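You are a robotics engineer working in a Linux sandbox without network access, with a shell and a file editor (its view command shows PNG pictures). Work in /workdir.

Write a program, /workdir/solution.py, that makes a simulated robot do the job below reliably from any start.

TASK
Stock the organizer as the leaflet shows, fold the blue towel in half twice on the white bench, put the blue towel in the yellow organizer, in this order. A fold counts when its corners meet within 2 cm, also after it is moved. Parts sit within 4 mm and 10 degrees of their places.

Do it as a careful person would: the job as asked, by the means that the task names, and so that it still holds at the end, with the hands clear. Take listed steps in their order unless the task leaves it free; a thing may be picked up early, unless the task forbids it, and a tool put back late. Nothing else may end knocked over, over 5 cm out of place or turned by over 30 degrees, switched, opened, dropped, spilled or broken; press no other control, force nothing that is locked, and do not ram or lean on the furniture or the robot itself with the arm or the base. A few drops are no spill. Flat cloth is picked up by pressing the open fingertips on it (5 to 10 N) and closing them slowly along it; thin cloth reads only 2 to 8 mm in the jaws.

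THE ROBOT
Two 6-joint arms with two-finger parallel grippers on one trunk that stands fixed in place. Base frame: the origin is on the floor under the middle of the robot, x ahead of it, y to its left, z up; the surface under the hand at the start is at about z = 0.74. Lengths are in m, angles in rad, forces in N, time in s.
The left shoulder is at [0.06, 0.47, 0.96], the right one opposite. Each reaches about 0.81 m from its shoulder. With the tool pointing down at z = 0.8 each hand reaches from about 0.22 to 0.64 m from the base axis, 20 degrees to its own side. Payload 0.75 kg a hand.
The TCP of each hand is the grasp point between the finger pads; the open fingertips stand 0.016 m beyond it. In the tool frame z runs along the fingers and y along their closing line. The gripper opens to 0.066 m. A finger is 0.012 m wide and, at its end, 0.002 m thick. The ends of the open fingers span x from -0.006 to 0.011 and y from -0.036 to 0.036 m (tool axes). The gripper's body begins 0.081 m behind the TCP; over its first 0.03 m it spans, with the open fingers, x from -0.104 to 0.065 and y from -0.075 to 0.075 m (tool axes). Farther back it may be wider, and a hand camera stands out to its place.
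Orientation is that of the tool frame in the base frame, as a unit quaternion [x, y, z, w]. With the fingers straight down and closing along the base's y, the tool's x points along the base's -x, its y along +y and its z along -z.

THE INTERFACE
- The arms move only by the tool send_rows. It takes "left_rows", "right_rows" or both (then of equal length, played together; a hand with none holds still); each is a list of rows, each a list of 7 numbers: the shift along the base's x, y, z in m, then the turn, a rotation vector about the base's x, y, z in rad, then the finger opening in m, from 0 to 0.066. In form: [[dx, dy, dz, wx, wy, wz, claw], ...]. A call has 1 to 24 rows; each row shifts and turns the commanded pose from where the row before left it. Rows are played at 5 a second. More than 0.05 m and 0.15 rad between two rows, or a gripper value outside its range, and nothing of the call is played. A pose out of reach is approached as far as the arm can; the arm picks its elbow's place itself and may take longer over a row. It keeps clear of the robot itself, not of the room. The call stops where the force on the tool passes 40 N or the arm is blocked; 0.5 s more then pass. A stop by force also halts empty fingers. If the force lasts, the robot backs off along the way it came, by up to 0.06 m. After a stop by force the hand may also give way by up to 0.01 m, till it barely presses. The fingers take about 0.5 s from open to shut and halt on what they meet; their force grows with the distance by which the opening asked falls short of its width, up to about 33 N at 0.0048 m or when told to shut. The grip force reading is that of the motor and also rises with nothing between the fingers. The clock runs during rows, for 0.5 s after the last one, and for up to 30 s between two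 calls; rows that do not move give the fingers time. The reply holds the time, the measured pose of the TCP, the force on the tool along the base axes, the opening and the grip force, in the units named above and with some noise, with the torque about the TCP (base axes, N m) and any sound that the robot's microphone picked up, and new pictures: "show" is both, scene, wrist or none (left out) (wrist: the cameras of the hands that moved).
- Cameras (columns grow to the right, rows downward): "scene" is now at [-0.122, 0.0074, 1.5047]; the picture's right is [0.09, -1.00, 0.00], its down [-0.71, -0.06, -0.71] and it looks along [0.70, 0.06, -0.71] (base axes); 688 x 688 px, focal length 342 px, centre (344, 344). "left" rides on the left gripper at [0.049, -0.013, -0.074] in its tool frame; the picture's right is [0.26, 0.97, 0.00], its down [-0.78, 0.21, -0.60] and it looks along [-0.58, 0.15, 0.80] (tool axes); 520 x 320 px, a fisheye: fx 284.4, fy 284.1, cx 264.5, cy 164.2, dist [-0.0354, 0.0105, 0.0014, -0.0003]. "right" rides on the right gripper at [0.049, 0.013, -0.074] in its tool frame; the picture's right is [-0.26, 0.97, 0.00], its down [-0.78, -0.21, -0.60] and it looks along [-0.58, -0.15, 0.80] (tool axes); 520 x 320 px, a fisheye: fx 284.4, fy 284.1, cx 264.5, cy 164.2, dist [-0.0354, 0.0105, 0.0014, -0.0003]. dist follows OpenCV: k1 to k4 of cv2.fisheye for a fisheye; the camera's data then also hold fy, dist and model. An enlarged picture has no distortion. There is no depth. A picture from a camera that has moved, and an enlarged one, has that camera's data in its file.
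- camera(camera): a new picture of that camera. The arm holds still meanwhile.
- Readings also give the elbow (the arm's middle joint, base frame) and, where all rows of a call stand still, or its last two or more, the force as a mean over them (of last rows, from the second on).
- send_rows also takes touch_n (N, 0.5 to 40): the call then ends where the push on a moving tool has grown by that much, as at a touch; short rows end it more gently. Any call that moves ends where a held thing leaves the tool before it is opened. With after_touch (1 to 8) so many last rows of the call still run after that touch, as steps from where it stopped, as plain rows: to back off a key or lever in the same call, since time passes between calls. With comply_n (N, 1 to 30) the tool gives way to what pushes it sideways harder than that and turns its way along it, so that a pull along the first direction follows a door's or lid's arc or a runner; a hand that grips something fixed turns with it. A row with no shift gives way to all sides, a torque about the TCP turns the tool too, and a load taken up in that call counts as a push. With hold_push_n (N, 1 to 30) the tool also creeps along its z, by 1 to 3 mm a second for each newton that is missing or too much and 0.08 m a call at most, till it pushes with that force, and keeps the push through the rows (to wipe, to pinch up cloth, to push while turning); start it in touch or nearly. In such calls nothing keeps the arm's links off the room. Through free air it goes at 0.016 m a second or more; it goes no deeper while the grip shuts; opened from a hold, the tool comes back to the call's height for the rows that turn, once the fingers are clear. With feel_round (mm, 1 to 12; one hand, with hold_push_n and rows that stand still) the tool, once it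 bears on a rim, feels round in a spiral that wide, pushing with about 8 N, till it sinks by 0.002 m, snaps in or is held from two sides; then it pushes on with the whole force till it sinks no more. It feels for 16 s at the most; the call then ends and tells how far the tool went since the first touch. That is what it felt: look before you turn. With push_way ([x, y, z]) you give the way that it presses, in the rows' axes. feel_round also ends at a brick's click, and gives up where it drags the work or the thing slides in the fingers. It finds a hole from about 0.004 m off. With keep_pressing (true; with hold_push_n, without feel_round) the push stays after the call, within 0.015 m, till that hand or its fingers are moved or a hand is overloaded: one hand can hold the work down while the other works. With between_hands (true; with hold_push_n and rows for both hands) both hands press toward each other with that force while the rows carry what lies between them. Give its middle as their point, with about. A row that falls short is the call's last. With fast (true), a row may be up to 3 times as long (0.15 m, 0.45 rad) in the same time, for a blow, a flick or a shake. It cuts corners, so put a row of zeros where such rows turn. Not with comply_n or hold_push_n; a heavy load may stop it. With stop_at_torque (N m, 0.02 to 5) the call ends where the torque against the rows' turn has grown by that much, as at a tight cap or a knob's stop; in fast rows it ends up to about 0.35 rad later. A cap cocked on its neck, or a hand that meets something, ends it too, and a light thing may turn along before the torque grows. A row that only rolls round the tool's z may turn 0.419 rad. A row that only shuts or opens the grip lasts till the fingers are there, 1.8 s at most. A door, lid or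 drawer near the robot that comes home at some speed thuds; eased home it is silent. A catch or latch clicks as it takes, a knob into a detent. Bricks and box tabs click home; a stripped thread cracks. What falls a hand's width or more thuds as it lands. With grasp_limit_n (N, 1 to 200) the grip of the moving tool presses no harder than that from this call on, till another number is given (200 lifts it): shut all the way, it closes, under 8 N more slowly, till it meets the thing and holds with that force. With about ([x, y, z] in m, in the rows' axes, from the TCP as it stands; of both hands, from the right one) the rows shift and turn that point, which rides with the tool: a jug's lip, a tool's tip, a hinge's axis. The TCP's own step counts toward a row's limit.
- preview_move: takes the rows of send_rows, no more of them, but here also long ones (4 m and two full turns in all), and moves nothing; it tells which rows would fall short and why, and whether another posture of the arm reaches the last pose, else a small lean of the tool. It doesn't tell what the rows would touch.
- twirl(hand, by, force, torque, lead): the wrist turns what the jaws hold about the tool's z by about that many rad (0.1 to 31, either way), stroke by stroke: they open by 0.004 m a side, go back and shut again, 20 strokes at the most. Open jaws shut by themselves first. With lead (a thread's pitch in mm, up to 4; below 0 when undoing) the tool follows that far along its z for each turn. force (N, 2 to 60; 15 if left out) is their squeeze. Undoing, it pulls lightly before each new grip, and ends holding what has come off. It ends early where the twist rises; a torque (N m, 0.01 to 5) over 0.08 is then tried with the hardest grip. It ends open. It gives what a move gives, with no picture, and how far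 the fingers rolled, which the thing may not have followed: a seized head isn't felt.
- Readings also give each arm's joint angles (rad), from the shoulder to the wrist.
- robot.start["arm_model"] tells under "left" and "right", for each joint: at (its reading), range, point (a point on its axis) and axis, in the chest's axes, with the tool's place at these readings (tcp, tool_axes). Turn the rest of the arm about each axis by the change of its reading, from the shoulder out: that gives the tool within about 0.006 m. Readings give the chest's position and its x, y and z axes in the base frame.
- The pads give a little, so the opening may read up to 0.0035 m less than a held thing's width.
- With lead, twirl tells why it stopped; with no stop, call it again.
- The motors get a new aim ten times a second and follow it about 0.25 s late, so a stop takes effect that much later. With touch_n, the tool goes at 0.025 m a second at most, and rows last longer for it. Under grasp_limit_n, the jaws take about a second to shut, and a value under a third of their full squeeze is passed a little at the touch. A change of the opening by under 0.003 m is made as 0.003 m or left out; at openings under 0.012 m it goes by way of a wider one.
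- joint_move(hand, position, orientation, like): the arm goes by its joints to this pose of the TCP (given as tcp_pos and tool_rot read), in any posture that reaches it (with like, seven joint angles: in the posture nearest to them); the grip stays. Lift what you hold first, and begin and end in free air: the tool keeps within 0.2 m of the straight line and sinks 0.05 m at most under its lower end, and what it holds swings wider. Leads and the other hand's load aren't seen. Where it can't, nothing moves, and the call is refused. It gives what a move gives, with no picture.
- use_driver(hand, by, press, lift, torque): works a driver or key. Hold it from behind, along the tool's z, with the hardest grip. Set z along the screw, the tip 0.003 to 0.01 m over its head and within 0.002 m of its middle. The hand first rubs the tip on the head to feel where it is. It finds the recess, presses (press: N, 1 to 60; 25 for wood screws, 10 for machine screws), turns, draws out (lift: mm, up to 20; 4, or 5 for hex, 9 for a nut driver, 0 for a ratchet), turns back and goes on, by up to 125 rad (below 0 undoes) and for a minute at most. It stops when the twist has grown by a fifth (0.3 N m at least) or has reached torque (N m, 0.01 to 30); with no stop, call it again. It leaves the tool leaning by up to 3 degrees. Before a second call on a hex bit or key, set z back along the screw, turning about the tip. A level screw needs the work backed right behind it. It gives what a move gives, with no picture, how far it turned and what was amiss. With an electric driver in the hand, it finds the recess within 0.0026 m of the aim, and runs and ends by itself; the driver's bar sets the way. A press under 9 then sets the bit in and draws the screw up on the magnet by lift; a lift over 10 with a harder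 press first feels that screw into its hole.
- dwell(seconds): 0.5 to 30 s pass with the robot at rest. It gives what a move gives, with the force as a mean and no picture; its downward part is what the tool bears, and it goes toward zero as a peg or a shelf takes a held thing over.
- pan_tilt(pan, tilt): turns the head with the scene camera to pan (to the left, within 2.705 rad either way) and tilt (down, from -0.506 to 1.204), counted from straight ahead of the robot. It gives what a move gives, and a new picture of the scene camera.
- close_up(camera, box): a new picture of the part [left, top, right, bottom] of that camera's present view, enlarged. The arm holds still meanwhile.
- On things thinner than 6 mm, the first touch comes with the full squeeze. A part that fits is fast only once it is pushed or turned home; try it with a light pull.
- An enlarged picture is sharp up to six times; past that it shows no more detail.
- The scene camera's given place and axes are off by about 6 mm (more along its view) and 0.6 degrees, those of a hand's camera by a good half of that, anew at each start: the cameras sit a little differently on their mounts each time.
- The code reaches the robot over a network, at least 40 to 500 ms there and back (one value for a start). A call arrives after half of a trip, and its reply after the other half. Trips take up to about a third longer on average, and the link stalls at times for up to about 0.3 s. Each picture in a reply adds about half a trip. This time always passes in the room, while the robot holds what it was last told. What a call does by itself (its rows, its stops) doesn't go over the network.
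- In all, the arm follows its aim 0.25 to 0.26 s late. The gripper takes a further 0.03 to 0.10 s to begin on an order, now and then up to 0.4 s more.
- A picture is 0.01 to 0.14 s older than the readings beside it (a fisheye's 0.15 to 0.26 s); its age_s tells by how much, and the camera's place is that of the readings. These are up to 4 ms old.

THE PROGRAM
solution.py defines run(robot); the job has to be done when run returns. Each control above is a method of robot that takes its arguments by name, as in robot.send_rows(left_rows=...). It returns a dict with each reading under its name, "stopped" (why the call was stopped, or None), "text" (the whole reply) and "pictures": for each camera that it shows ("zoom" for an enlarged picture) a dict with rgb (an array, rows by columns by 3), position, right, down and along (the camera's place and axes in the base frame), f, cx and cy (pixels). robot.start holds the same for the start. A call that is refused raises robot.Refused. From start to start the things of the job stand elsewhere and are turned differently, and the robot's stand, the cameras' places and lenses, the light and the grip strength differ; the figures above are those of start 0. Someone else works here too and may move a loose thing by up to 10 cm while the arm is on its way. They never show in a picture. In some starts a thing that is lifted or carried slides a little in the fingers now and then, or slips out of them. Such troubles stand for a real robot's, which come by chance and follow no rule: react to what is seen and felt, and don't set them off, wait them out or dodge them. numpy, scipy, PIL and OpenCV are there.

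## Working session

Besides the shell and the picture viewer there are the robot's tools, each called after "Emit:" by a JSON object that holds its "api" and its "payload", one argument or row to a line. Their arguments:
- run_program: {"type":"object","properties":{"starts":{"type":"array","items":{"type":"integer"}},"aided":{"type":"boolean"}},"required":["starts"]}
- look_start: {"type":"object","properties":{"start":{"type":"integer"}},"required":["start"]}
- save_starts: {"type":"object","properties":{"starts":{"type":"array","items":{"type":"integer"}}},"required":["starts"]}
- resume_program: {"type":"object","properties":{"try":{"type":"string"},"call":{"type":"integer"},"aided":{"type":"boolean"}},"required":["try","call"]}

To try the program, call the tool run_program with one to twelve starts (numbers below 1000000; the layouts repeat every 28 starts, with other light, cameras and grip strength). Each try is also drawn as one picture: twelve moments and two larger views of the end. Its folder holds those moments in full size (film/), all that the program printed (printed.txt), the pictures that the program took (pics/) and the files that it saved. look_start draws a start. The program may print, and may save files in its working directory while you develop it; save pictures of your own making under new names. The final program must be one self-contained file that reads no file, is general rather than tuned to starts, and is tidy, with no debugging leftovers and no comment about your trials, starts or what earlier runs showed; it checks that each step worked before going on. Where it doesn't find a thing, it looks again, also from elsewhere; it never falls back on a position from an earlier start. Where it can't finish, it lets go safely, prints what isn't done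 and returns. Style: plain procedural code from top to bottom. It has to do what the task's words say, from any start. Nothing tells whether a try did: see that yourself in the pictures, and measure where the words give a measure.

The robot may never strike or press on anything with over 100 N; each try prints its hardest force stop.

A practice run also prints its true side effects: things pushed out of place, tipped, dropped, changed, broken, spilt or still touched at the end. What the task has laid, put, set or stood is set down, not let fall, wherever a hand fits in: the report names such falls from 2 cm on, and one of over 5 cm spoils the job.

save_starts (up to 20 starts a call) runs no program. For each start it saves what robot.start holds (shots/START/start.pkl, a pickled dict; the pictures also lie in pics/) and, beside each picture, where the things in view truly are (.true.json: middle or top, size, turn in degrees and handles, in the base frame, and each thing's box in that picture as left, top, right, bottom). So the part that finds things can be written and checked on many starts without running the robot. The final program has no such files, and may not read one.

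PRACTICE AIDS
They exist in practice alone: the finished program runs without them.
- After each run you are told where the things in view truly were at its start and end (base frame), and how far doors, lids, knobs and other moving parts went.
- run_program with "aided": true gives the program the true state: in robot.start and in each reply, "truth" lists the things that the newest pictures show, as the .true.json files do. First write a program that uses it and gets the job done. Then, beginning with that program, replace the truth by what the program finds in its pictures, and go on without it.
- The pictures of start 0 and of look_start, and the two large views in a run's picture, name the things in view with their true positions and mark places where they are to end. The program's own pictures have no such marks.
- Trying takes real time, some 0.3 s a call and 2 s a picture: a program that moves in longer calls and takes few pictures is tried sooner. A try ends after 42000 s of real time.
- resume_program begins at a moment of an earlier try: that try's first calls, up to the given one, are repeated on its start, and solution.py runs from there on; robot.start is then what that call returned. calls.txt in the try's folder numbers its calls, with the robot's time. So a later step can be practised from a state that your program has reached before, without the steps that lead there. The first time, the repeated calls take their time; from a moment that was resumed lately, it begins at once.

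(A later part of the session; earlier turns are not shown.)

```bash
cd /workdir; cat dev/p5_towel.py
```

```text
# ---------------------------------------------------------------- seeing the towel

CLOTH = BENCH + 0.002
SIDES = np.array([0.297, 0.333])
TOWEL = {'middle': np.array([0.5, 0.3]), 'missed': []}


def is_blue(rgb):
    colour = cv2.GaussianBlur(rgb.astype(np.float32), (0, 0), 0.7)
    return (colour[..., 2] > 1.25 * colour[..., 0] + 4) & (colour[..., 2] > 1.05 * colour[..., 1])


def area_of(outline):
    return cross(outline, np.roll(outline, -1, 0)).sum() / 2


def centre_of(outline):
    ahead = np.roll(outline, -1, 0)
    return cross(outline, ahead) @ (outline + ahead) / (6 * area_of(outline))


def towel_outline(camera):
    """The outline of the towel on the bench, counterclockwise in steps of 2 mm."""
    grid = level_grid((0.55, 0.2), 0.68, 0.001, CLOTH)[260:-300]
    blue = is_blue(sample(camera, grid)) & (grid[..., :2] @ TOP['inward'][1] > TOP['edges'][1])
    blue = cv2.morphologyEx(blue.astype(np.uint8), cv2.MORPH_CLOSE, np.ones((3, 3)))
    contours = cv2.findContours(blue, cv2.RETR_EXTERNAL, cv2.CHAIN_APPROX_NONE)[0]
    contour = max(contours, key=cv2.contourArea, default=None)
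    if contour is None or cv2.contourArea(contour) < 4000:
        return None
    points = grid[contour[:, 0, 1], contour[:, 0, 0], :2]
    points = (np.roll(points, 1, 0) + points + np.roll(points, -1, 0)) / 3
    if area_of(points) < 0:
        points = points[::-1]
    along = np.r_[0, np.cumsum(norm(np.diff(points, axis=0)))]
    return np.column_stack([np.interp(np.arange(0, along[-1], 0.002), along, points[:, k]) for k in (0, 1)])


def outline_corners(outline):
    """The points of the outline that can be taken between the fingers, with how much each is like a true corner."""
    ahead, behind = np.roll(outline, -14, 0) - outline, np.roll(outline, 14, 0) - outline
    angles = np.arctan2(cross(ahead, behind), (ahead * behind).sum(1)) % (2 * np.pi)
    found = []
    for index in np.argsort(angles):
        if angles[index] > 2.45:
            break
        if any(norm(outline[index] - other['point']) < 0.04 for other in found):
            continue
        straight = []
        for way in (1, -1):
            side = outline[(index + way * np.arange(2, 160)) % len(outline)]
            lengths = [n for n in range(8, 158, 6) if np.abs(cross(side[:n] - side[0], unit(side[n] - side[0]))).max() < 0.004]
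            straight.append(0.002 * max(lengths, default=4))
        square = np.exp(-((angles[index] - np.pi / 2) / 0.6) ** 2)
        found.append({'point': outline[index], 'inward': unit(unit(ahead[index]) + unit(behind[index])),
                      'angle': angles[index], 'straight': straight,
                      'quality': square * (0.4 + 0.3 * sum(min(length / 0.15, 1) for length in straight))})
    return found


def near_corners(outline):
    """The right and the left corner on the side of the robot, with their middle lines squared to the edge between them."""
    corners = outline_corners(outline)
    pair = {hand: dict(min(corners, key=lambda corner: corner['point'] @ [1, -SIDE[hand]])) for hand in ARM}
    edge = bearing(pair['left']['point'] - pair['right']['point'])
    for hand, corner in pair.items():
        corner['inward'] = heading(edge - np.pi / 2 - SIDE[hand] * np.pi / 4)
    return pair


def edge_length(pair):
    return norm(pair['left']['point'] - pair['right']['point'])


def frame_of(pair):
    """The ways along the edge between two corners, from right to left, and away from the robot."""
    along = unit(pair['left']['point'] - pair['right']['point'])
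    return along, np.array([along[1], -along[0]])


def box_of(outline):
    """The smallest box round an outline: its middle, its long and short side and the long one's heading."""
    middle, (a, b), angle = cv2.minAreaRect(outline.astype(np.float32))
    return np.array(middle), max(a, b), min(a, b), np.radians(angle) + np.pi / 2 * (b > a)


def look_at_towel(robot):
    """The towel's outline in the scene camera's view."""
    stand_aside(robot)
    middle = at(TOWEL['middle'], CLOTH)
    for half in (0.25, 0.36, 0.6, 0.3):
        camera = scene_zoom(robot, middle, half)
        outline = towel_outline(camera)
        if outline is not None:
            middle = at(centre_of(outline), CLOTH)
            pixels = project(camera, np.column_stack([outline, np.full(len(outline), CLOTH)]))
            if pixels.min() > 4 and (pixels.max(0) < np.subtract(camera['rgb'].shape[1::-1], 5)).all():
                TOWEL['middle'] = middle[:2]
                TOWEL['camera'] = camera  #dev
                learn_offset(outline)  #dev
                return outline
    raise GiveUp('the towel is not to be seen')


def corner_in(camera, corner):
    """Where a camera shows this corner, or None."""
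    grid = level_grid(corner['point'], 0.032, 0.0005, CLOTH)
    blue = cv2.morphologyEx(is_blue(sample(camera, grid)).astype(np.uint8), cv2.MORPH_OPEN, np.ones((3, 3)))
    shifts = grid[blue > 0, :2] - corner['point']
    if len(shifts) < 200:
        return None
    depth = shifts @ corner['inward'] + 0.3 * np.abs(cross(shifts, corner['inward']))
    shift = shifts[depth < depth.min() + 0.001].mean(0)
    return corner['point'] + shift if norm(shift) < 0.025 else None


# ---------------------------------------------------------------- handling cloth

def reaching(hand, point, yaw, lean=0, toward=None, most=1.2, tip=None):
    """The pose with the fingertips at a point that leans so much, or more or less toward a heading as the reach asks for. Or None."""
    toward = bearing(point - SHOULDER[hand]) if toward is None else toward
    more = np.arange(-max(lean, 0), most, 0.02)
    axes = rot_z(toward) @ rot_y(-more) @ rot_z(-toward) @ tool(yaw, lean)
    positions = point - np.einsum('nij,nj->ni', axes, low_tip(axes) if tip is None else tip + 0 * axes[:, 0])
    fine = reaches(hand, positions, axes) & reaches(hand, positions - 0.008 * UP, axes)
    best = np.argmin(np.abs(more) + 25 * strain(hand, positions, axes) + 10 * ~fine)
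    return (positions[best], axes[best]) if fine.any() else None


def level_tips(hand, point, yaw, lean=0, most=0.8):
    """As reaching, with both fingertips at the same height."""
    outward = heading(yaw) @ (point - SHOULDER[hand])[:2] > 0
    return reaching(hand, point, yaw, lean, yaw if outward else yaw + np.pi, most - lean if outward else min(most, 0.5))


def effort(hand, pose):
    return np.arccos(min(-pose[1][2, 2], 1)) + 15 * strain(hand, *pose)


def rolled(pose, yaw, angle):
    """The pose turned about its fingertips so that the finger to the left of the heading yaw stands higher."""
    axes = rot(angle * at(heading(yaw), 0)) @ pose[1]
    return pose[0] + (pose[1] - axes) @ low_tip(axes), axes


def tips(hand):
    return point_of(hand, ARM[hand]['tip'])


def holds_cloth(hand):
    return 'tip' in ARM[hand] and ARM[hand]['width'] > 0.0008


def follow_on(robot, paths, **options):
    """Follows the paths to their ends, also where the joints' friction is read as a force and stops the call."""
    count, done = max(map(len, paths.values())), 0
    paths = {hand: [tcp(hand)] + path + path[-1:] * (count - len(path)) for hand, path in paths.items()}
    for _ in range(3):
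        reply = follow(robot, {hand: path[done + 1:] for hand, path in paths.items()}, **options)
        if not reply['stopped']:
            break
        done = min(np.argmin(sum(norm([pose[0] for pose in path] - tcp(hand)[0]) for hand, path in paths.items())), count - 1)
    return reply


def hover(robot, grips):
    """Brings each hand's open fingertips over the pose of its grip. Returns the hands' cameras."""
    paths = {}
    for hand, grip in grips.items():
        (position, axes), path = grip['pose'], [tcp(hand)]
        if norm((path[0][0] - position)[:2]) > 0.05:
            path += line(hand, path[-1], (at(position, 0.89) - 0.03 * axes[:, 2] * [1, 1, 0], axes), 0.048)
        paths[hand] = path[1:] + line(hand, path[-1], (position + 0.035 * UP, axes), 0.048)
        ARM[hand]['grip'] = grip['opening']
    pictures = follow_on(robot, paths, show='wrist')['pictures']
    return {hand: hand_camera(pictures[hand], hand, ARM[hand]['read'], ARM[hand]['error']) if hand in pictures
            else hand_view(robot, hand) for hand in grips}


def press_down(robot, grips):
    """Sets the fingertips down from just over their poses, making up for where the joints' friction leaves them."""
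    poses = {hand: grip['pose'] for hand, grip in grips.items()}
    follow(robot, {hand: line(hand, tcp(hand), (position + 0.01 * UP, axes), 0.02) for hand, (position, axes) in poses.items()})
    follow(robot, {hand: line(hand, tcp(hand), (position - at(0.5 * (tcp(hand)[0] - position), 0.007), axes), 0.007)
                   for hand, (position, axes) in poses.items()})
    for hand, grip in grips.items():
        ARM[hand].update(tip=low_tip(grip['pose'][1]), yaw=grip['yaw'], lean=grip.get('lean', 0))
    log('    down', *[(mm(tcp(hand)[0] - p), mm(turn_between(a, tcp(hand)[1]))) for hand, (p, a) in poses.items()])


def rub(robot, goals, push, step=0.007):
    """Moves each hand's fingers slowly to an opening while their tips press and drift by a shift."""
    start = {hand: ARM[hand]['grip'] for hand in goals}
    shares = np.linspace(0, 1, int(max(abs(opening - start[hand]) for hand, (opening, _) in goals.items()) / step) + 2)
    for _ in range(2):
        shares = np.r_[shares[0], shares[0], shares, 1]
        reply = send(robot, {hand: [(share * at(drift, 0), DOWN) for share in shares] for hand, (_, drift) in goals.items()},
                     {hand: start[hand] + (opening - start[hand]) * shares[1:] for hand, (opening, _) in goals.items()},
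                     hold_push_n=push, push_way=[0, 0, -1])
        if not reply['stopped']:
            break
        done = min((ARM[hand]['width'] - start[hand]) / (opening - start[hand]) for hand, (opening, _) in goals.items())
        shares = np.unique(np.r_[shares[shares > done], 1])
    for hand, (opening, _) in goals.items():
        ARM[hand]['slack'][1], ARM[hand]['grip'] = 1, opening


def raise_tips(robot, hands, height):
    follow_on(robot, {hand: line(hand, tcp(hand), (tcp(hand)[0] + (BENCH + height - tips(hand)[2]) * UP, tcp(hand)[1]), 0.012)
                      for hand in hands})


def leave_cloth(robot, hands):
    raise_tips(robot, hands, max(tips(hand)[2] for hand in hands) - BENCH + 0.045)
    for hand in hands:
        del ARM[hand]['tip']


def let_go(robot, hands, opening=0.03):
    send(robot, {hand: [ARM[hand]['read']] * 3 for hand in hands}, {hand: [0.012, opening] for hand in hands})
    leave_cloth(robot, hands)


def close_on_cloth(robot, grips, push=7, step=0.007):
    """Presses the open fingertips down and closes them slowly. Tells whether all of them hold cloth, and else lets go."""
    press_down(robot, grips)
    rub(robot, {hand: (0, grip['drift']) for hand, grip in grips.items()}, push, step)
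    raise_tips(robot, grips, 0.014)
    log('    closed', *[(hand, ARM[hand]['width'], nearest_true(tips(hand))) for hand in grips])
    if all(map(holds_cloth, grips)):
        return True
    let_go(robot, list(grips))
    return False


def grip_yaw(hand, corner, turn, across=False):
    """The yaw for taking a corner that is then turned by so much, closing along its middle line or across it. Or None."""
    point, options = at(corner['point'] + (0.024 if across else 0.008) * corner['inward'], CLOTH), []
    outward = bearing(point - SHOULDER[hand])
    for skew in (0, 0.25, -0.25) + (0.5, -0.5) * across:
        for half in (0, np.pi):
            yaw = outward + wrap(bearing(corner['inward']) + np.pi / 2 * (not across) + skew + half - outward)
            pose = level_tips(hand, point, yaw, most=0.8 if across else 0.5)
            twist = max(abs(yaw - outward), abs(yaw + turn - outward))
            if pose is not None and twist < 2.6:
                options.append((effort(hand, pose) + abs(skew) + 0.1 * twist, yaw))
    return min(options, default=(0, None))[1]


def can_take(hand, corner, turn):
    return (room_at(corner['point']) > 0.01 and organizer_gap(corner['point']) > 0.035
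            and any(grip_yaw(hand, corner, turn, across) is not None for across in (False, True)))


def nip(robot, hand, corner, turn):
    """Takes a corner by its tip, with one finger on the cloth and the other pressed on the bench just outside it."""
    corner, yaw = dict(corner), grip_yaw(hand, corner, turn)
    if yaw is None:
        return False
    side = np.sign(heading(yaw + np.pi / 2) @ corner['inward'])
    for bite in (0.026, 0.03):
        middle = bite * corner['inward'] - (bite + 0.01) / 2 * side * heading(yaw + np.pi / 2)
        pose = level_tips(hand, at(corner['point'] + middle, CLOTH), yaw, most=0.56)
        grip = {'pose': pose, 'yaw': yaw, 'opening': bite + 0.01, 'drift': (0, 0)}
        seen = None if pose is None else corner_in(hover(robot, {hand: grip})[hand], corner)
        if seen is None:
            log('   nip: not seen', hand, pose is None)
            break
        log('   nip', hand, 'seen', mm(seen - corner['point']), 'effort %.2f' % effort(hand, pose), nearest_true(at(seen, CLOTH)))
        grip['pose'] = rolled((pose[0] + at(seen - corner['point'], 0), pose[1]), yaw, 0.05 * side)
        ARM[hand]['inner'] = side
        if close_on_cloth(robot, {hand: grip}, step=0.013):
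            return True
        corner['point'] = seen
    return False


def pinch(robot, hand, corner, turn, inset=0.026):
    """Takes a corner with a finger on either side of it."""
    yaw = grip_yaw(hand, corner, turn, across=True)
    pose = None if yaw is None else level_tips(hand, at(corner['point'] + inset * corner['inward'], CLOTH), yaw)
    if pose is None:
        return False
    log('   pinch', hand, 'effort %.2f' % effort(hand, pose), nearest_true(at(corner['point'], CLOTH)))
    grips, ARM[hand]['inner'] = {hand: {'pose': pose, 'yaw': yaw, 'opening': OPEN, 'drift': (0, 0)}}, 0
    return corner_in(hover(robot, grips)[hand], corner) is not None and close_on_cloth(robot, grips, step=0.013)


def take_corner(robot, hand, corner, turn):
    if nip(robot, hand, corner, turn) or pinch(robot, hand, corner, turn) or pinch(robot, hand, corner, turn, 0.036):
        return True
    TOWEL['missed'].append(corner['point'])
    return False


def lead_cloth(robot, ways, step=0.03):
    """Leads the held cloth through each hand's points (x, y, z, yaw and maybe lean). Tells whether all of them still hold it."""
    ways = {hand: np.array([[*point, ARM[hand]['lean']][:5] for point in [[*tips(hand), ARM[hand]['yaw']], *way]]) for hand, way in ways.items()}
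    lengths = np.max([norm(np.diff(way, axis=0) * [1, 1, 1, 0.2, 0.2]) for way in ways.values()], axis=0)
    along = np.r_[0, np.cumsum(lengths + 1e-6)]
    shares, paths = np.linspace(0, along[-1], int(along[-1] / step) + 2)[1:], {}
    for hand, way in ways.items():
        paths[hand] = [tcp(hand)]
        for point in np.column_stack([np.interp(shares, along, column) for column in way.T]):
            pose = reaching(hand, point[:3], *point[3:], tip=ARM[hand]['tip'])
            if pose is None: log('    OUT OF REACH', hand, point)  #dev
            paths[hand].append(pose or paths[hand][-1])
        ARM[hand]['yaw'], ARM[hand]['lean'] = way[-1, 3:]
    follow_on(robot, {hand: path[1:] for hand, path in paths.items()})
    return all(map(holds_cloth, ways))


def smooth_out(robot, hands):
    """Sets the held corners down where they are and lets go, stroking those that are held by their tips outward."""
    for _ in range(2):
        if max(abs(tips(hand)[2] - CLOTH - 0.004) for hand in hands) > 0.003:
            lead_cloth(robot, {hand: [[*tips(hand)[:2], CLOTH + 0.004, ARM[hand]['yaw']]] for hand in hands}, 0.012)
    send(robot, {hand: [ARM[hand]['read']] * 2 for hand in hands}, {hand: [0.009] for hand in hands})
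    ends = {hand: tips(hand)[:2] - 0.017 * ARM[hand]['inner'] * heading(ARM[hand]['yaw'] + np.pi / 2) for hand in hands}
    lead_cloth(robot, {hand: [[*end, CLOTH + z, ARM[hand]['yaw']] for z in (0.003, -0.003)] for hand, end in ends.items()}, 0.007)
    let_go(robot, hands, 0.016)


def shove(robot, point, end, turn, level=CLOTH):
    """Presses the open fingertips on the towel and slides and turns it with them. Tells whether a hand reaches."""
    turn += np.clip(0.6 * turn, -0.25, 0.25)
    shares = np.linspace(0, 1, int(max(norm(end - point) / 0.02, abs(turn) / 0.1)) + 2)

    def path(hand, yaw, shares):
        return [level_tips(hand, at(point + share * (end - point), level), yaw + share * turn) for share in shares]

    options = []
    for hand in ARM:
        for yaw in bearing((point + end) / 2 - SHOULDER[hand][:2]) - turn / 2 + np.linspace(-1.2, 1.2, 9):
            poses = path(hand, yaw, np.linspace(0, 1, 7))
            if all(pose is not None for pose in poses):
                options.append((max(effort(hand, pose) for pose in poses), hand, yaw))
    if not options:
        return False
    _, hand, yaw = min(options)
    poses = [pose for pose in path(hand, yaw, shares) if pose is not None]
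    grips = {hand: {'pose': (poses[0][0] + 0.002 * UP, poses[0][1]), 'yaw': yaw, 'opening': OPEN}}
    hover(robot, grips)
    press_down(robot, grips)
    lower = min(tips(hand)[2] - level - 0.002, 0.01) * UP
    follow(robot, {hand: [(position + lower, axes) for position, axes in poses[:1] + poses]}, hold_push_n=14, push_way=[0, 0, -1])
    log('   shoved', hand, mm(tcp(hand)[0] - poses[-1][0]), mm(turn_between(poses[-1][1], tcp(hand)[1])), ARM[hand]['force'])
    leave_cloth(robot, [hand])
    TOWEL['middle'] = end
    return True


# ---------------------------------------------------------------- pulling the towel open

def room_at(points):
    """How far points are inside the free part of the bench."""
    return np.min([bench_margin(points), organizer_gap(points), leaflet_gap(points)], axis=0)


def within_reach(hand, points):
    return (0.2 < norm(points - SHOULDER[hand][:2])) & (norm(points - SHOULDER[hand][:2]) < 0.655)


def worth_trying(outline):
    """The outline's corners, those counting less where a grip has failed."""
    return [dict(corner, quality=corner['quality'] * 0.2 ** sum(norm(corner['point'] - point) < 0.03 for point in TOWEL['missed']))
            for corner in outline_corners(outline)]


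def trail(body, way, lengths):
    """A flat thing is dragged by a point, its middle lying at body from there. Returns its turn and its travel."""
    arm = 1.2 * norm(body)
    before = wrap(bearing(-body) - way)
    after = 2 * np.arctan(np.tan(before / 2) * np.exp(-lengths / arm))
    return after - before, lengths + arm * np.log(np.cos(before / 2) ** 2 / np.cos(after / 2) ** 2)


def possible_drags(hand, hull, centre, corner):
    """For each drag by this corner that the room allows: its end, the towel's turn and the towel's travel."""
    point, lengths, drags = corner['point'], np.arange(0.04, 0.5, 0.025), []
    least = min(room_at(hull).min() - 0.02, 0.0)
    for way in bearing(point - centre) + np.radians(np.arange(-90, 91, 10)):
        turns, travels = trail(centre - point, way, lengths)
        ends = point + lengths[:, None] * heading(way)
        hulls = ends[:, None] + (hull - point) @ np.swapaxes(rot_z(turns), 1, 2)[:, :2, :2]
        fine = (room_at(hulls).min(1) > least) & (room_at(ends) > 0.035) & within_reach(hand, ends) & (organizer_gap(ends) > 0.055)
        for k in range(np.argmin(np.r_[fine, False])):
            drags.append({'hand': hand, 'corner': corner, 'end': ends[k], 'turn': turns[k], 'travel': travels[k],
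                          'way': way, 'hull': hulls[k], 'body': centre - point})
    return drags


def carried(drag, points):
    return drag['end'] + (points - drag['corner']['point']) @ rot_z(drag['turn'])[:2, :2].T


def plan_drag(outline, history):
    """The drag that pulls out the most cloth or brings a corner to the right hand, also counting the next one. Or None."""
    hull = cv2.approxPolyDP(cv2.convexHull(outline.astype(np.float32)), 0.006, True)[:, 0].astype(float)
    centre, corners = centre_of(outline), worth_trying(outline)
    for corner in corners:
        out = unit(corner['point'] - centre)
        corner['short'] = max(norm(SIDES) - np.ptp(hull @ out), 0)
        corner['fresh'] = 1 / (1 + 3 * sum(weight * max(out @ way, 0) ** 4 for way, weight in history))

    def gain(drag):
        corner, right = drag['corner'], SHOULDER['right'][:2]
        spread = min(drag['travel'], 1.6 * corner['short'] + 0.02, 0.28)
        handed = ramp(norm(drag['end'] - right), 0.68, 0.6) - ramp(norm(corner['point'] - right), 0.68, 0.6)
        return corner['quality'] * corner['fresh'] * (spread + 0.25 * max(handed, 0)) * (1 - 0.25 * abs(drag['turn']))

    best = (0, None)
    for corner in corners:
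        hand = next((hand for hand in ARM if can_take(hand, corner, 0)), None)
        drags = sorted(possible_drags(hand, hull, centre, corner) if hand else [], key=lambda drag: -gain(drag))
        for drag in drags[:6] + drags[6::12]:
            later = [0]
            for other in corners:
                moved = dict(other, point=carried(drag, other['point']))
                if other is not corner and other['quality'] > 0.25 and within_reach('left', moved['point']) and room_at(moved['point']) > 0.01:
                    later += map(gain, possible_drags('left', drag['hull'], carried(drag, centre), moved))
            score = gain(drag) + 0.3 * max(later) + 0.1 * min(room_at(drag['hull']).min(), 0)
            if score > best[0]:
                best = (score, drag)
    return best[1]


def drag_towel(robot, drag):
    hand, corner = drag['hand'], drag['corner']
    if not take_corner(robot, hand, corner, drag['turn']):
        return False
    start, way = tips(hand)[:2], []
    length = norm(drag['end'] - start)
    for gone in np.linspace(0, length, 8)[1:]:
        way.append([*(start + gone * unit(drag['end'] - start)), CLOTH + min(0.014, 0.004 + 0.2 * (length - gone)),
                    ARM[hand]['yaw'] + trail(drag['body'], drag['way'], gone)[0]])
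    lead_cloth(robot, {hand: way})
    smooth_out(robot, [hand])
    TOWEL['middle'] = carried(drag, corner['point'] + drag['body'])
    return True


def fold_corner():
    """Where the towel's near right corner is to lie for folding."""
    x = max(TOP['edges'][0] + 0.035, 0.275)
    return np.array([x, max(organizer_corners()[:, 1].max() + 0.04, np.interp(x, [0.29, 0.39], [0.01, -0.04]))])


def hang_out(robot, hand):
    """Lifts the towel by the one hand that holds it till it hangs free, and draws it out on the bench."""
    (x, y), start, yaw = fold_corner(), tips(hand)[:2], wrap(ARM[hand]['yaw'])
    first, last = ((x + 0.1, y + 0.05), (x + 0.12, y + 0.42)) if hand == 'left' else ((x + 0.04, y + 0.17), (x + 0.16, y + 0.06))
    first, last, ARM[hand]['yaw'] = np.array(first), np.array(last), yaw
    end = -0.5 * SIDE[hand] + np.clip(yaw + 0.5 * SIDE[hand], -1.2, 1.2)
    ARM[hand]['lean'] = 0
    lead_cloth(robot, {hand: [[*start, max(tips(hand)[2], BENCH + 0.12), yaw], [*first, BENCH + 0.45, end]]}, 0.04)
    robot.dwell(seconds=1)
    lead_cloth(robot, {hand: [[*(first + share * (last - first)), BENCH + z, end]
                              for share, z in ((0.12, 0.39), (0.45, 0.24), (0.85, 0.08), (1, 0.02))]})
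    smooth_out(robot, [hand])
    TOWEL['middle'] = (first + last) / 2


def shake_out(robot, outline):
    """Hangs a tangled towel from one point, which leaves a true corner lying free at its other end."""
    corners = sorted(worth_trying(outline), key=lambda corner: -corner['quality'])
    corner = next((corner for corner in corners if corner['quality'] > 0.2 and can_take('left', corner, 0)), None)
    if corner is not None and take_corner(robot, 'left', corner, 0):
        return hang_out(robot, 'left')
    inside = outline[::10] + 0.03 * unit(centre_of(outline) - outline[::10])
    for hand in ARM:
        for point in inside[np.argsort(-room_at(inside))]:
            yaw = bearing(point - SHOULDER[hand][:2])
            pose = level_tips(hand, at(point, CLOTH + 0.003), yaw)
            if pose is not None and room_at(point) > 0.02 and all(norm(point - missed) > 0.03 for missed in TOWEL['missed']):
                grips, ARM[hand]['inner'] = {hand: {'pose': pose, 'yaw': yaw, 'opening': OPEN, 'drift': (0, 0)}}, 0
                hover(robot, grips)
                TOWEL['missed'].append(point)
                return close_on_cloth(robot, grips, step=0.013) and hang_out(robot, hand)
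    raise GiveUp('the towel lies out of reach')


def turn_for(pair):
    return wrap(np.pi / 2 - bearing(pair['left']['point'] - pair['right']['point']))


def best_pair(outline):
    """The two corners, one for each hand, that most likely are the ends of one edge. Returns that likelihood too."""
    corners, best = worth_trying(outline), (0, None)
    for pair in ({'right': right, 'left': left} for right in corners for left in corners if left is not right):
        edge, turn = bearing(pair['left']['point'] - pair['right']['point']), turn_for(pair)
        angles = np.array([wrap(edge - bearing(pair['right']['inward'])), wrap(bearing(pair['left']['inward']) - edge - np.pi)])
        square = np.exp(-np.sum(((angles * np.sign(angles.sum()) - np.pi / 4) / 0.55) ** 2))
        score = (np.sqrt(pair['left']['quality'] * pair['right']['quality']) * (0.25 + 0.75 * square) * (1 - 0.1 * abs(turn))
                 * ramp(edge_length(pair), 0.18, 0.27) * ramp(edge_length(pair), 0.36, 0.34))
        if score > best[0] and abs(turn) < 1.9 and all(can_take(hand, pair[hand], turn) for hand in ARM):
            best = (score, pair)
    return best


def lead_edge(robot, stations, width, y, step=0.03):
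    """Carries the edge held by both hands through stations (x, z over the bench), square to the robot, so wide and about y."""
    edge = tips('left') - tips('right')
    start = np.r_[(tips('left') + tips('right')) / 2, norm(edge), wrap(bearing(edge) - np.pi / 2)]
    goals = np.array([[x, y, BENCH + z, width, 0] for x, z in stations])
    states = np.vstack([np.linspace(start, goals[0], 7)[1:], goals[1:]])
    return lead_cloth(robot, {hand: [[*(state[:2] + SIDE[hand] * state[3] / 2 * heading(state[4] + np.pi / 2)), state[2],
                                      ARM[hand]['yaw'] + state[4] - start[4]] for state in states] for hand in ARM}, step)


def hang_and_lay(robot, width, length, y, slope=0.57):
    """Lifts the held edge till the towel hangs free, so long, and lays its lower half down, sinking at that slope
    at first, so that its end trails. Returns the corners that lie, or None."""
    x = fold_corner()[0]
    start = max(x - 0.07, 0.215)
    lead_cloth(robot, {hand: [[*tips(hand)[:2], BENCH + 0.08, ARM[hand]['yaw']]] for hand in ARM})
    if not all(map(holds_cloth, ARM)) or not lead_edge(robot, [(start + 0.04, length + 0.04)], width, y, 0.04):
        return None
    robot.dwell(seconds=1)
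    peek(robot, 'hang', at_=np.array([x, y, 0.88]), half=0.24)
    stations = [(start, length + 0.014), (start + 0.06 / slope, length - 0.046)]
    last = [stations[1][0] + 0.08, min(length - 0.125, 0.14)]
    for _ in range(3):
        if not lead_edge(robot, stations + [last], width, y):
            return None
        camera = scene_zoom(robot, np.array([x + 0.06, y, CLOTH]), 0.24)
        outline = towel_outline(camera)
        if outline is None:
            return None
        lying = near_corners(outline)
        short = x - min(corner['point'][0] for corner in lying.values())
        dump(camera, 'half'); log('   lying', mm(x), *[(mm(c['point']), '%.0f' % np.degrees(c['angle']), mm(c['straight']), nearest_true(at(c['point'], CLOTH))) for c in lying.values()], mm(edge_length(lying)), true_gaps())
        if short < 0.01 or last[0] > 0.58:
            break
        last[0], stations = min(last[0] + short + 0.005, 0.59), []
    TOWEL['middle'] = np.array([x + 0.12, y])
    return lying


def lay_rest(robot, lying):
    """Lays what still hangs down behind the part that lies, and lets go."""
    for hand in ARM:
        if 'tip' in ARM[hand] and not holds_cloth(hand):
            let_go(robot, [hand])
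    hands = [hand for hand in ARM if 'tip' in ARM[hand]]
    if len(hands) == 1:
        stand_aside(robot)
        hang_out(robot, hands[0])
    elif hands:
        x = min((fold_corner()[0] if lying is None else lying['right']['point'][0]) + 0.19, 0.6)
        lead_cloth(robot, {hand: [[x + more, tips(hand)[1], BENCH + z, ARM[hand]['yaw']] for more, z in ((-0.03, 0.08), (0, 0.02))]
                           for hand in hands})
        let_go(robot, hands)


def spread_towel(robot, pair):
    """Hangs the towel from two corners and lays it down, so that its other two lie flat in front of the robot."""
    if not take_corner(robot, 'right', pair['right'], turn_for(pair)):
        return False
    if not take_corner(robot, 'left', pair['left'], turn_for(pair)):
        smooth_out(robot, ['right'])
        return False
    width = np.clip(norm(tips('left') - tips('right')) - 0.004, 0.24, 0.3)
    lay_rest(robot, hang_and_lay(robot, width, 0.3 if width > 0.285 else 0.315, fold_corner()[1] + 0.02 + width / 2))
    return True
```

```bash
cd /workdir; cat dev/p1_core.py
```

```text
import cv2
import numpy as np
from scipy.optimize import least_squares
from scipy.spatial import cKDTree
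from scipy.spatial.transform import Rotation

# ---------------------------------------------------------------- the robot and the bench

BENCH = 0.74
SHOULDER = {'left': np.array([0.06, 0.47, 0.96]), 'right': np.array([0.06, -0.47, 0.96])}
SIDE = {'left': 1, 'right': -1}
UPPER_ARM, BEND, FOREARM, HAND = np.hypot(0.0595, 0.3), np.arctan2(0.0595, 0.3), 0.3, 0.1998
REACH = 0.59                 # the farthest that the wrist is sent from the shoulder
TIP = 0.016                  # the fingertips beyond the TCP
OPEN = 0.066
DOWN = np.diag([-1.0, 1.0, -1.0])
UP = np.array([0.0, 0.0, 1.0])

# What is known of each arm (readings, friction state, calibration) and of the scene camera.
ARM = {hand: {'slack': np.zeros(6), 'grip': OPEN, 'error': np.zeros(14)} for hand in SHOULDER}
SCENE = {'error': np.zeros(6)}


class GiveUp(Exception):
    """A step can't be finished."""


# ---------------------------------------------------------------- geometry

def rot(vector):
    return Rotation.from_rotvec(vector).as_matrix()


def rot_y(angle):
    return rot(np.multiply.outer(angle, [0, 1, 0]).reshape(-1, 3)).reshape(np.shape(angle) + (3, 3))


def rot_z(angle):
    return rot(np.multiply.outer(angle, [0, 0, 1]).reshape(-1, 3)).reshape(np.shape(angle) + (3, 3))


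def norm(vectors):
    return np.linalg.norm(vectors, axis=-1)


def unit(vectors):
    return vectors / np.maximum(norm(vectors), 1e-12)[..., None]


def wrap(angle):
    return (angle + np.pi) % (2 * np.pi) - np.pi


def bearing(vector):
    return np.arctan2(vector[1], vector[0])


def heading(angle):
    return np.array([np.cos(angle), np.sin(angle)])


def at(point, z):
    return np.array([point[0], point[1], z])


def tool(yaw, tilt=0.0):
    """Fingers down, closing across the heading yaw, their tips tilted toward that heading."""
    return rot_z(yaw) @ rot_y(-tilt) @ DOWN


def turn_between(a, b):
    return Rotation.from_matrix(b @ a.T).as_rotvec()


def yaw_of(hand, pose):
    """The hand's yaw, counted so that it lies within the wrist's range round the arm's own bearing."""
    outward = bearing(pose[0] - HAND * pose[1][:, 2] - SHOULDER[hand])
    return outward + wrap(bearing(pose[1][:, 1]) - np.pi / 2 - outward)


def line(hand, start, end, step=0.035, turn=0.13):
    """Poses between two poses, without the first, with the wrist going straight."""
    wrist, swing = start[0] - HAND * start[1][:, 2], yaw_of(hand, end) - yaw_of(hand, start)
    shift, lean = end[0] - HAND * end[1][:, 2] - wrist, turn_between(start[1], rot_z(-swing) @ end[1])
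    count = max(1, int(np.ceil(max(norm(end[0] - start[0]) / step, np.hypot(swing, norm(lean)) / turn))))
    shares = np.arange(1, count + 1) / count
    turned = rot_z(swing * shares) @ rot(np.outer(shares, lean)) @ start[1]
    return list(zip(wrist + np.outer(shares, shift) + HAND * turned[..., 2], turned))


# ---------------------------------------------------------------- the arm's model

def forward(hand, q):
    upper = rot_z(q[0]) @ rot_y(q[1])
    fore = upper @ rot_y(q[2])
    axes = fore @ rot_z(q[3]) @ rot_y(q[4]) @ rot_z(q[5])
    return SHOULDER[hand] + upper @ [0.0595, 0, 0.3] + FOREARM * fore[:, 2] + HAND * axes[:, 2], axes


def inverse(hand, position, axes):
    """The joint angles for a pose, or for many."""
    wrist = position - HAND * axes[..., 2] - SHOULDER[hand]
    fold = np.arccos(np.clip((norm(wrist) ** 2 - UPPER_ARM ** 2 - FOREARM ** 2) / (2 * UPPER_ARM * FOREARM), -1, 1))
    waist = np.arctan2(wrist[..., 1], wrist[..., 0])
    pitch = (np.arctan2(norm(wrist[..., :2]), wrist[..., 2]) + fold
             - np.arctan2(FOREARM * np.sin(fold), UPPER_ARM + FOREARM * np.cos(fold)))
    rest = np.swapaxes(rot_z(waist) @ rot_y(pitch), -1, -2) @ axes
    return np.stack([waist, pitch - fold - BEND, fold + BEND, np.arctan2(rest[..., 1, 2], rest[..., 0, 2]),
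                     np.arccos(np.clip(rest[..., 2, 2], -1, 1)), np.arctan2(rest[..., 2, 1], -rest[..., 2, 0])], -1)


def reaches(hand, position, axes, reach=REACH):
    span = norm(position - HAND * axes[..., 2] - SHOULDER[hand])
    q = np.abs(inverse(hand, position, axes))
    return (0.16 < span) & (span < reach) & (q[..., 3] < 1.6) & (0.25 < q[..., 4]) & (q[..., 4] < 2.08) & (q[..., 5] < 2.9)


def joint_error(q, error):
    """How far the joints truly are from their readings: an offset each, and a sag under the arm's weight."""
    upper, fore, hand = np.sin([q[1] + BEND, q[1] + q[2], q[1] + q[2] + q[4]])
    sag = error[12:14] * [(upper + 0.7 * fore + 0.15 * hand) / 1.5 - 0.8, fore + 0.2 * hand - 1]
    return error[:6] + [0, sag[0], sag[1], 0, 0, 0]


def true_pose(hand, read, error):
    q = inverse(hand, *read)
    return forward(hand, q + joint_error(q, error))


def read_joints(hand, pose):
    """The joint readings at which the tool truly has this pose."""
    q, error = inverse(hand, *pose), ARM[hand]['error']
    return q - joint_error(q - joint_error(q, error), error)


def lead(q, slack):
    """How far the command has to run ahead of the joints, slack being the way (-1 to 1) they last went."""
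    out = UPPER_ARM * np.sin(q[1] + BEND) + FOREARM * np.sin(q[1] + q[2]) + HAND * np.sin(q[1] + q[2] + q[4])
    band = np.array([0.002, np.interp(out, [0.3, 0.4, 0.55], [0.013, 0.016, 0.02]), 0.007, 0.002, 0.002, 0.001])
    return slack * band + [0, np.interp(out, [0.35, 0.55], [0, -0.016]), 0, 0, 0, 0]


def tcp(hand):
    return true_pose(hand, ARM[hand]['read'], ARM[hand]['error'])


# ---------------------------------------------------------------- cameras

def given_camera(picture):
    camera = dict(picture, pos=np.array(picture['position']))
    camera['axes'] = np.column_stack([picture['right'], picture['down'], picture['along']])
    return camera


def scene_camera(picture, error):
    camera = given_camera(picture)
    camera.update(pos=camera['pos'] + error[:3], axes=rot(error[3:]) @ camera['axes'])
    return camera


def hand_camera(picture, hand, read, error):
    camera = given_camera(picture)
    position, axes = true_pose(hand, read, error)
    camera.update(pos=position + axes @ ((camera['pos'] - read[0]) @ read[1] + error[6:9]),
                  axes=axes @ rot(error[9:12]) @ read[1].T @ camera['axes'])
    return camera


def lens(camera, angle):
    return 1 + sum(k * angle ** (2 * i + 2) for i, k in enumerate(camera['dist']))


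def project(camera, points):
    local = (points - camera['pos']) @ camera['axes']
    if 'dist' in camera:
        radius = np.maximum(norm(local[..., :2]), 1e-9)
        angle = np.arctan2(radius, local[..., 2])
        scale = angle * lens(camera, angle) / radius
    else:
        scale = 1 / np.maximum(local[..., 2], 1e-6)
    return local[..., :2] * scale[..., None] * [camera['f'], camera.get('fy', camera['f'])] + [camera['cx'], camera['cy']]


def rays(camera, pixels):
    flat = (np.asarray(pixels) - [camera['cx'], camera['cy']]) / [camera['f'], camera.get('fy', camera['f'])]
    depth = np.ones(flat.shape[:-1])
    if 'dist' in camera:
        angle = bent = np.maximum(norm(flat), 1e-9)
        for _ in range(6):
            angle = bent / lens(camera, angle)
        depth = bent / np.tan(angle)
    return unit(np.concatenate([flat, depth[..., None]], -1)) @ camera['axes'].T


def on_level(origin, directions, z=BENCH):
    return origin + directions * ((z - origin[2]) / np.minimum(directions[..., 2], -0.05))[..., None]


def sample(camera, points, image=None, outside=0):
    """The picture's values where these points (a grid) appear in it."""
    pixels = project(camera, points).astype(np.float32)
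    return cv2.remap(camera['rgb'] if image is None else image, pixels[..., 0], pixels[..., 1], cv2.INTER_LINEAR,
                     borderValue=outside)


def level_grid(middle, half, pitch, z=BENCH):
    steps = np.arange(-half, half, pitch)
    return np.stack(np.broadcast_arrays(middle[0] + steps[:, None], middle[1] + steps[None], z), -1)


def box_around(camera, points):
    pixels = project(camera, np.asarray(points))
    size = camera['rgb'].shape[1::-1]
    low, high = np.clip(pixels.min(0), 0, np.subtract(size, 12)), np.clip(pixels.max(0), 12, size)
    return [int(low[0]), int(low[1]), int(max(high[0], low[0] + 12)), int(max(high[1], low[1] + 12))]


def scene_zoom(robot, middle, half):
    """An enlarged picture of the scene camera round a point."""
    camera = scene_camera(SCENE['picture'], SCENE['error'])
    corners = [middle + half * (a * camera['axes'][:, 0] + b * camera['axes'][:, 1]) for a in (-1, 1) for b in (-1, 1)]
    picture = note(robot.close_up(camera='scene', box=box_around(camera, corners)))['pictures']['zoom']
    return scene_camera(picture, SCENE['error'])


def hand_view(robot, hand):
    picture = note(robot.camera(camera=hand))['pictures'][hand]
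    return hand_camera(picture, hand, ARM[hand]['read'], ARM[hand]['error'])


def mounted(camera, pose):
    """A hand's camera in the tool's axes."""
    return dict(camera, pos=(camera['pos'] - pose[0]) @ pose[1], axes=pose[1].T @ camera['axes'])


def covered(camera, clouds, margin=0):
    """The pixels that the hulls of these clouds of points cover."""
    mask = np.zeros(camera['rgb'].shape[:2], np.uint8)
    for cloud in clouds:
        cv2.fillConvexPoly(mask, cv2.convexHull(np.clip(project(camera, cloud), -2000, 3000).round().astype(np.int32)), 1)
    return cv2.dilate(mask, np.ones((2 * margin + 1,) * 2))


# ---------------------------------------------------------------- moving

def note(reply):
    for hand, arm in ARM.items():
        if hand + '_tcp_pos' in reply:
            arm['read'] = np.array(reply[hand + '_tcp_pos']), Rotation.from_quat(reply[hand + '_tool_rot']).as_matrix()
            arm['width'] = reply[hand + '_grip_width']
            arm['force'] = np.array(reply[hand + '_wrist_force'])
    return reply


def send(robot, commands, grips, **options):
    """Plays each hand's list of command poses, the first of which is where its command stands."""
    rows = {hand: [] for hand in commands}
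    for k in range(1, len(next(iter(commands.values())))):
        steps = {hand: np.r_[poses[k][0] - poses[k - 1][0], turn_between(poses[k - 1][1], poses[k][1])]
                 for hand, poses in commands.items()}
        parts = int(max(max(norm(s[:3]) / 0.049, norm(s[3:]) / 0.147) for s in steps.values())) + 1
        for hand, step in steps.items():
            rows[hand] += [[*map(float, step / parts), float(grips[hand][k - 1])]] * parts
    count = len(next(iter(rows.values())))
    for first in range(0, count, 24):
        asked = {hand + '_rows': rows[hand][first:first + 24] for hand in rows}
        asked.update({name: value for name, value in options.items() if name != 'show' or first + 24 >= count})
        reply = note(robot.send_rows(**asked))
        for hand in rows:
            ARM[hand]['grip'] = asked[hand + '_rows'][-1][6]
        if reply['stopped']:
            break
    return reply


def follow(robot, paths, grip=None, **options):
    """Moves each hand through its true poses, with the command leading the joints by their friction."""
    count = max(map(len, paths.values()))
    commands, grips = {}, {}
    for hand, path in paths.items():
        arm = ARM[hand]
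        q = inverse(hand, *arm['read'])
        commands[hand] = [forward(hand, q + lead(q, arm['slack']))]
        for pose in path + path[-1:] * (count - len(path)):
            before, q = q, read_joints(hand, pose)
            arm['slack'] = np.clip(arm['slack'] + (q - before) / 0.0015, -1, 1)
            commands[hand].append(forward(hand, q + lead(q, arm['slack'])))
        grips[hand] = np.broadcast_to(arm['grip'] if grip is None else grip, count)
    return send(robot, commands, grips, **options)


def move(robot, hand, position, axes, step=0.035, **options):
    return follow(robot, {hand: line(hand, tcp(hand), (np.array(position, float), axes), step)}, **options)


def move_through(robot, hand, poses, step=0.035, **options):
    path = [tcp(hand)]
    for pose in poses:
        path += line(hand, path[-1], pose, step)
    return follow(robot, {hand: path[1:]}, **options)


def settle(robot, hand, position, axes, within=0.0015, tries=3):
    """Corrects what is left of a move."""
    for _ in range(tries):
        if norm(tcp(hand)[0] - position) < within:
            break
        move(robot, hand, position, axes)


def hold_still(robot, hand, grips, **options):
    """Rows that move only the fingers."""
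    still = [ARM[hand]['read']] * (len(grips) + 1)
    return send(robot, {hand: still}, {hand: grips}, **options)


def parked(hand):
    """A pose in which the arm hides nothing of the bench from the scene camera."""
    return np.array([0.22, 0.72 * SIDE[hand], 1.02]), tool(0.7 * SIDE[hand])


# ---------------------------------------------------------------- calibration on the bench's scratches

def scratches(camera, middle, half):
    """The scratches near a point: for each its ray in the camera's axes, then numbers for its shade and direction."""
    grid = level_grid(middle, half, 0.001)
    colour = cv2.GaussianBlur(sample(camera, grid).astype(np.float32), (0, 0), 0.8) + 1
    grey = colour.mean(2)
    bare = (np.ptp(colour, axis=2) < 0.33 * colour.max(2)) & (colour[..., 2] < 1.12 * colour[..., 0]) & (grey > 20)
    if bare.sum() < 1000:
        return np.zeros((0, 6))
    bare &= grey > 0.42 * np.percentile(grey[bare], 85)
    bare &= camera['pos'][2] - BENCH > 0.5 * norm(grid - camera['pos'])
    bare = cv2.erode(bare.astype(np.uint8), np.ones((7, 7)))
    contrast = np.log((grey + 0.5) / (cv2.medianBlur(np.clip(grey, 0, 255).astype(np.uint8), 17) + 1.0))
    found = []
    for shade, least in ((-1, 0.055), (1, 0.045)):
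        count, labels, stats, _ = cv2.connectedComponentsWithStats((shade * contrast > least).astype(np.uint8))
        for label in np.flatnonzero((stats[:, 4] >= 10) & (stats[:, 4] < 250)):
            left, top, width, height = stats[label, :4]
            cells = tuple(np.add(np.nonzero(labels[top:top + height, left:left + width] == label), [[top], [left]]))
            weights = shade * contrast[cells]
            if not bare[cells].all() or weights.max() < 1.5 * least:
                continue
            spread, ways = np.linalg.eigh(np.cov(grid[cells][:, :2].T, aweights=weights))
            if spread[0] < 0.0016 ** 2:
                ray = unit((weights @ grid[cells] / weights.sum() - camera['pos']) @ camera['axes'])
                length = min(np.sqrt(12 * spread[1]), 0.015)
                found.append([*ray, 0.05 * shade, *(0.8 * length * heading(2 * bearing(ways[:, 1])))])
    return np.array(found).reshape(-1, 6)


def laid_out(camera, marks):
    """The scratches' places on the bench, followed by their shades and directions."""
    return np.column_stack([on_level(camera['pos'], marks[:, :3] @ camera['axes'].T)[:, :2], marks[:, 3:]])


def finger_mask(pictures):
    """What stays dark in all of a hand's pictures."""
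    grey = np.percentile([picture['rgb'].max(2) for picture in pictures], 70, axis=0).astype(np.float32)
    dark, light = np.percentile(grey, [12, 70])
    return cv2.GaussianBlur(grey, (0, 0), 0.6) < (dark + light) / 2


FINGER_CORNERS = np.array([[0.0072, -0.0334, TIP], [0.0072, 0.0334, TIP]])


def fingertip_pixels(camera, read, mask):
    """Where the outermost corners of the open fingers are in a hand's picture."""
    pixels, tips = np.column_stack([columns, rows]), []
    for corner in FINGER_CORNERS:
        tip, back = project(camera, read[0] + np.array([corner, corner - [0.003, 0, 0.02]]) @ read[1].T)
        near = pixels[norm(pixels - tip) < 28]
        if len(near) < 20:
            return None
        height = near @ unit(tip - back)
        tips.append(near[height > height.max() - 0.7].mean(0))
    return np.array(tips)


def rough_error(hand, views, tree):
    """The joint offsets for the turn of the hand that lays most of its scratches on the scene camera's."""
    steps = np.radians(np.arange(-7.5, 7.6, 1.5))
    turns = Rotation.from_rotvec(np.stack(np.meshgrid(steps, steps, steps), -1).reshape(-1, 3)).as_matrix()
    score = np.zeros(len(turns))
    for picture, read, marks in views:
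        camera, waist = given_camera(picture), rot_z(inverse(hand, *read)[0])
        turned = waist @ turns @ waist.T
        origins = (read[0] + turned @ (camera['pos'] - read[0]))[:, None]
        ways = np.einsum('tij,nj->tni', turned @ camera['axes'], marks[:, :3])
        places = (origins + ways * (BENCH - origins[..., 2:]) / ways[..., 2:])[..., :2]
        looks = np.broadcast_to(marks[:, 3:], (len(turns), len(marks), 3))
        score += np.exp(-0.5 * (tree.query(np.concatenate([places, looks], -1))[0] / 0.008) ** 2).sum(1)
    read = views[0][1]
    waist = rot_z(inverse(hand, *read)[0])
    best = waist @ turns[np.argmax(score)] @ waist.T
    return np.r_[inverse(hand, read[0], best @ read[1]) - inverse(hand, *read), np.zeros(8)]


def fit_errors(scene_marks, views, tips):
    """Fits the errors of the scene camera and of both arms. Returns them, and each hand's count of matches."""
    def errors(x):
        return {'scene': x[:6], 'left': x[6:20], 'right': x[20:]}

    def mapped(x):
        return laid_out(scene_camera(SCENE['picture'], x[:6]), scene_marks)

    def seen(x):
        return np.vstack([laid_out(hand_camera(picture, hand, read, errors(x)[hand]), marks)
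                          for hand in ARM for picture, read, marks in views[hand]])

    def misfit(x):
        parts = [((seen(x) - mapped(x)[nearest])[matched, :2] / 0.0012).ravel(), x / usual]
        for hand in ARM:
            if tips[hand] is not None:
                picture, read, _ = views[hand][0]
                position, axes = true_pose(hand, read, errors(x)[hand])
                corners = project(hand_camera(picture, hand, read, errors(x)[hand]), position + FINGER_CORNERS @ axes.T)
                parts.append((corners - tips[hand]).ravel() / 0.8)
        return np.concatenate(parts)

    usual = np.r_[[0.006] * 3, [0.008] * 3, np.tile([0.05] * 6 + [0.003] * 3 + [0.005] * 3 + [0.01] * 2, 2)]
    tree = cKDTree(mapped(np.zeros(6)))
    x = np.concatenate([np.zeros(6)] + [rough_error(hand, views[hand], tree) for hand in ARM])
    for gate in (0.02, 0.014, 0.01, 0.007, 0.006, 0.005):
        gaps, nearest = cKDTree(mapped(x)).query(seen(x))
        matched = gaps < gate
        x = least_squares(misfit, x, loss='soft_l1', x_scale=usual, max_nfev=6).x
    close = norm((seen(x) - mapped(x)[nearest])[:, :2]) < 0.0015
    split = sum(len(marks) for _, _, marks in views['left'])
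    return errors(x), {'left': close[:split].sum(), 'right': close[split:].sum()}


# Poses (x, y, z, yaw, tilt) from which the left and the right hand look at the bench.
SURVEY = [((0.36, 0.47, 0.93, 0.0, 0.0), (0.36, -0.36, 0.95, 0.0, 0.0)),
          ((0.52, 0.55, 0.92, 0.2, 0.0), (0.44, -0.16, 0.95, 0.8, 0.0)),
          ((0.66, 0.60, 0.92, 0.3, 0.5), (0.42, 0.03, 0.94, 0.9, 0.4)),
          ((0.76, 0.52, 0.90, 0.0, 0.7), (0.38, 0.12, 0.92, 1.5, 0.55)),
          ((0.58, 0.58, 0.93, 1.0, 0.0), (0.36, -0.02, 0.96, -0.4, 0.0)),
          ((0.41, 0.60, 0.92, 1.2, 0.0), (0.32, -0.18, 0.94, 2.2, 0.0)),
          ((0.52, 0.38, 0.96, -0.2, -0.35), (0.50, -0.22, 0.95, 1.6, 0.0)),
          ((0.59, 0.42, 0.92, -0.8, 0.0), (0.62, -0.26, 0.95, 0.4, 0.35)),
          ((0.67, 0.36, 0.94, -0.15, 0.45), (0.66, -0.42, 0.95, 0.0, 0.5)),
          ((0.52, 0.25, 0.93, 0.8, 0.0), (0.57, -0.38, 0.95, -0.8, 0.0)),
          ((0.42, 0.12, 0.94, -0.8, 0.0), (0.50, -0.38, 0.97, 0.2, -0.35)),
          ((0.42, -0.03, 0.94, -0.9, 0.4), (0.45, -0.45, 0.95, -1.4, 0.0)),
          ((0.36, 0.30, 0.93, -1.6, 0.0), (0.38, -0.30, 0.95, 1.2, 0.0))]


def calibrate(robot):
    """Finds how far the arms and the cameras are from where they are read."""
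    follow(robot, {hand: line(hand, tcp(hand), parked(hand), 0.045) for hand in ARM})
    SCENE['picture'] = note(robot.pan_tilt(pan=0.08, tilt=0.85))['pictures']['scene']
    SCENE['bench'] = [scene_zoom(robot, np.array([0.55, y, BENCH]), 0.31) for y in (0.5, 0.05, -0.38)]
    scene_marks = np.vstack([scratches(camera, (0.58, y), 0.38) for camera, y in zip(SCENE['bench'], (0.5, 0.05, -0.38))])
    views = {hand: [] for hand in ARM}
    for shift in ([0, 0, 0], [-0.03, 0.04, 0.02], [-0.05, 0, 0]):
        for poses in SURVEY:
            goals = {hand: (np.add(pose[:3], shift), tool(*pose[3:])) for hand, pose in zip(ARM, poses)}
            follow(robot, {hand: line(hand, tcp(hand), goals[hand], 0.045) for hand in ARM})
            pictures = send(robot, {hand: [ARM[hand]['read']] * 2 for hand in ARM}, {hand: [OPEN] for hand in ARM},
                            show='wrist')['pictures']
            for hand in ARM:
                camera = given_camera(pictures[hand])
                marks = scratches(camera, camera['pos'] + 0.15 * camera['axes'][:, 2], 0.36)
                views[hand].append((pictures[hand], ARM[hand]['read'], marks))
        tips = {}
        for hand in ARM:
            ARM[hand]['fingers'] = finger_mask([view[0] for view in views[hand]])
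            tips[hand] = fingertip_pixels(given_camera(views[hand][0][0]), views[hand][0][1], ARM[hand]['fingers'])
        errors, matches = fit_errors(scene_marks, views, tips)
        if min(matches.values()) >= 30:
            break
    else:
        raise GiveUp('the hands could not be located over the bench')
    SCENE['error'] = errors['scene']
    SCENE['bench'] = [scene_camera(camera, SCENE['error']) for camera in SCENE['bench']]
    for hand in ARM:
        ARM[hand]['error'] = errors[hand]
        ARM[hand]['camera'] = mounted(hand_view(robot, hand), tcp(hand))
    return {hand: [hand_camera(picture, hand, read, errors[hand]) for picture, read, _ in views[hand]] for hand in ARM}
```

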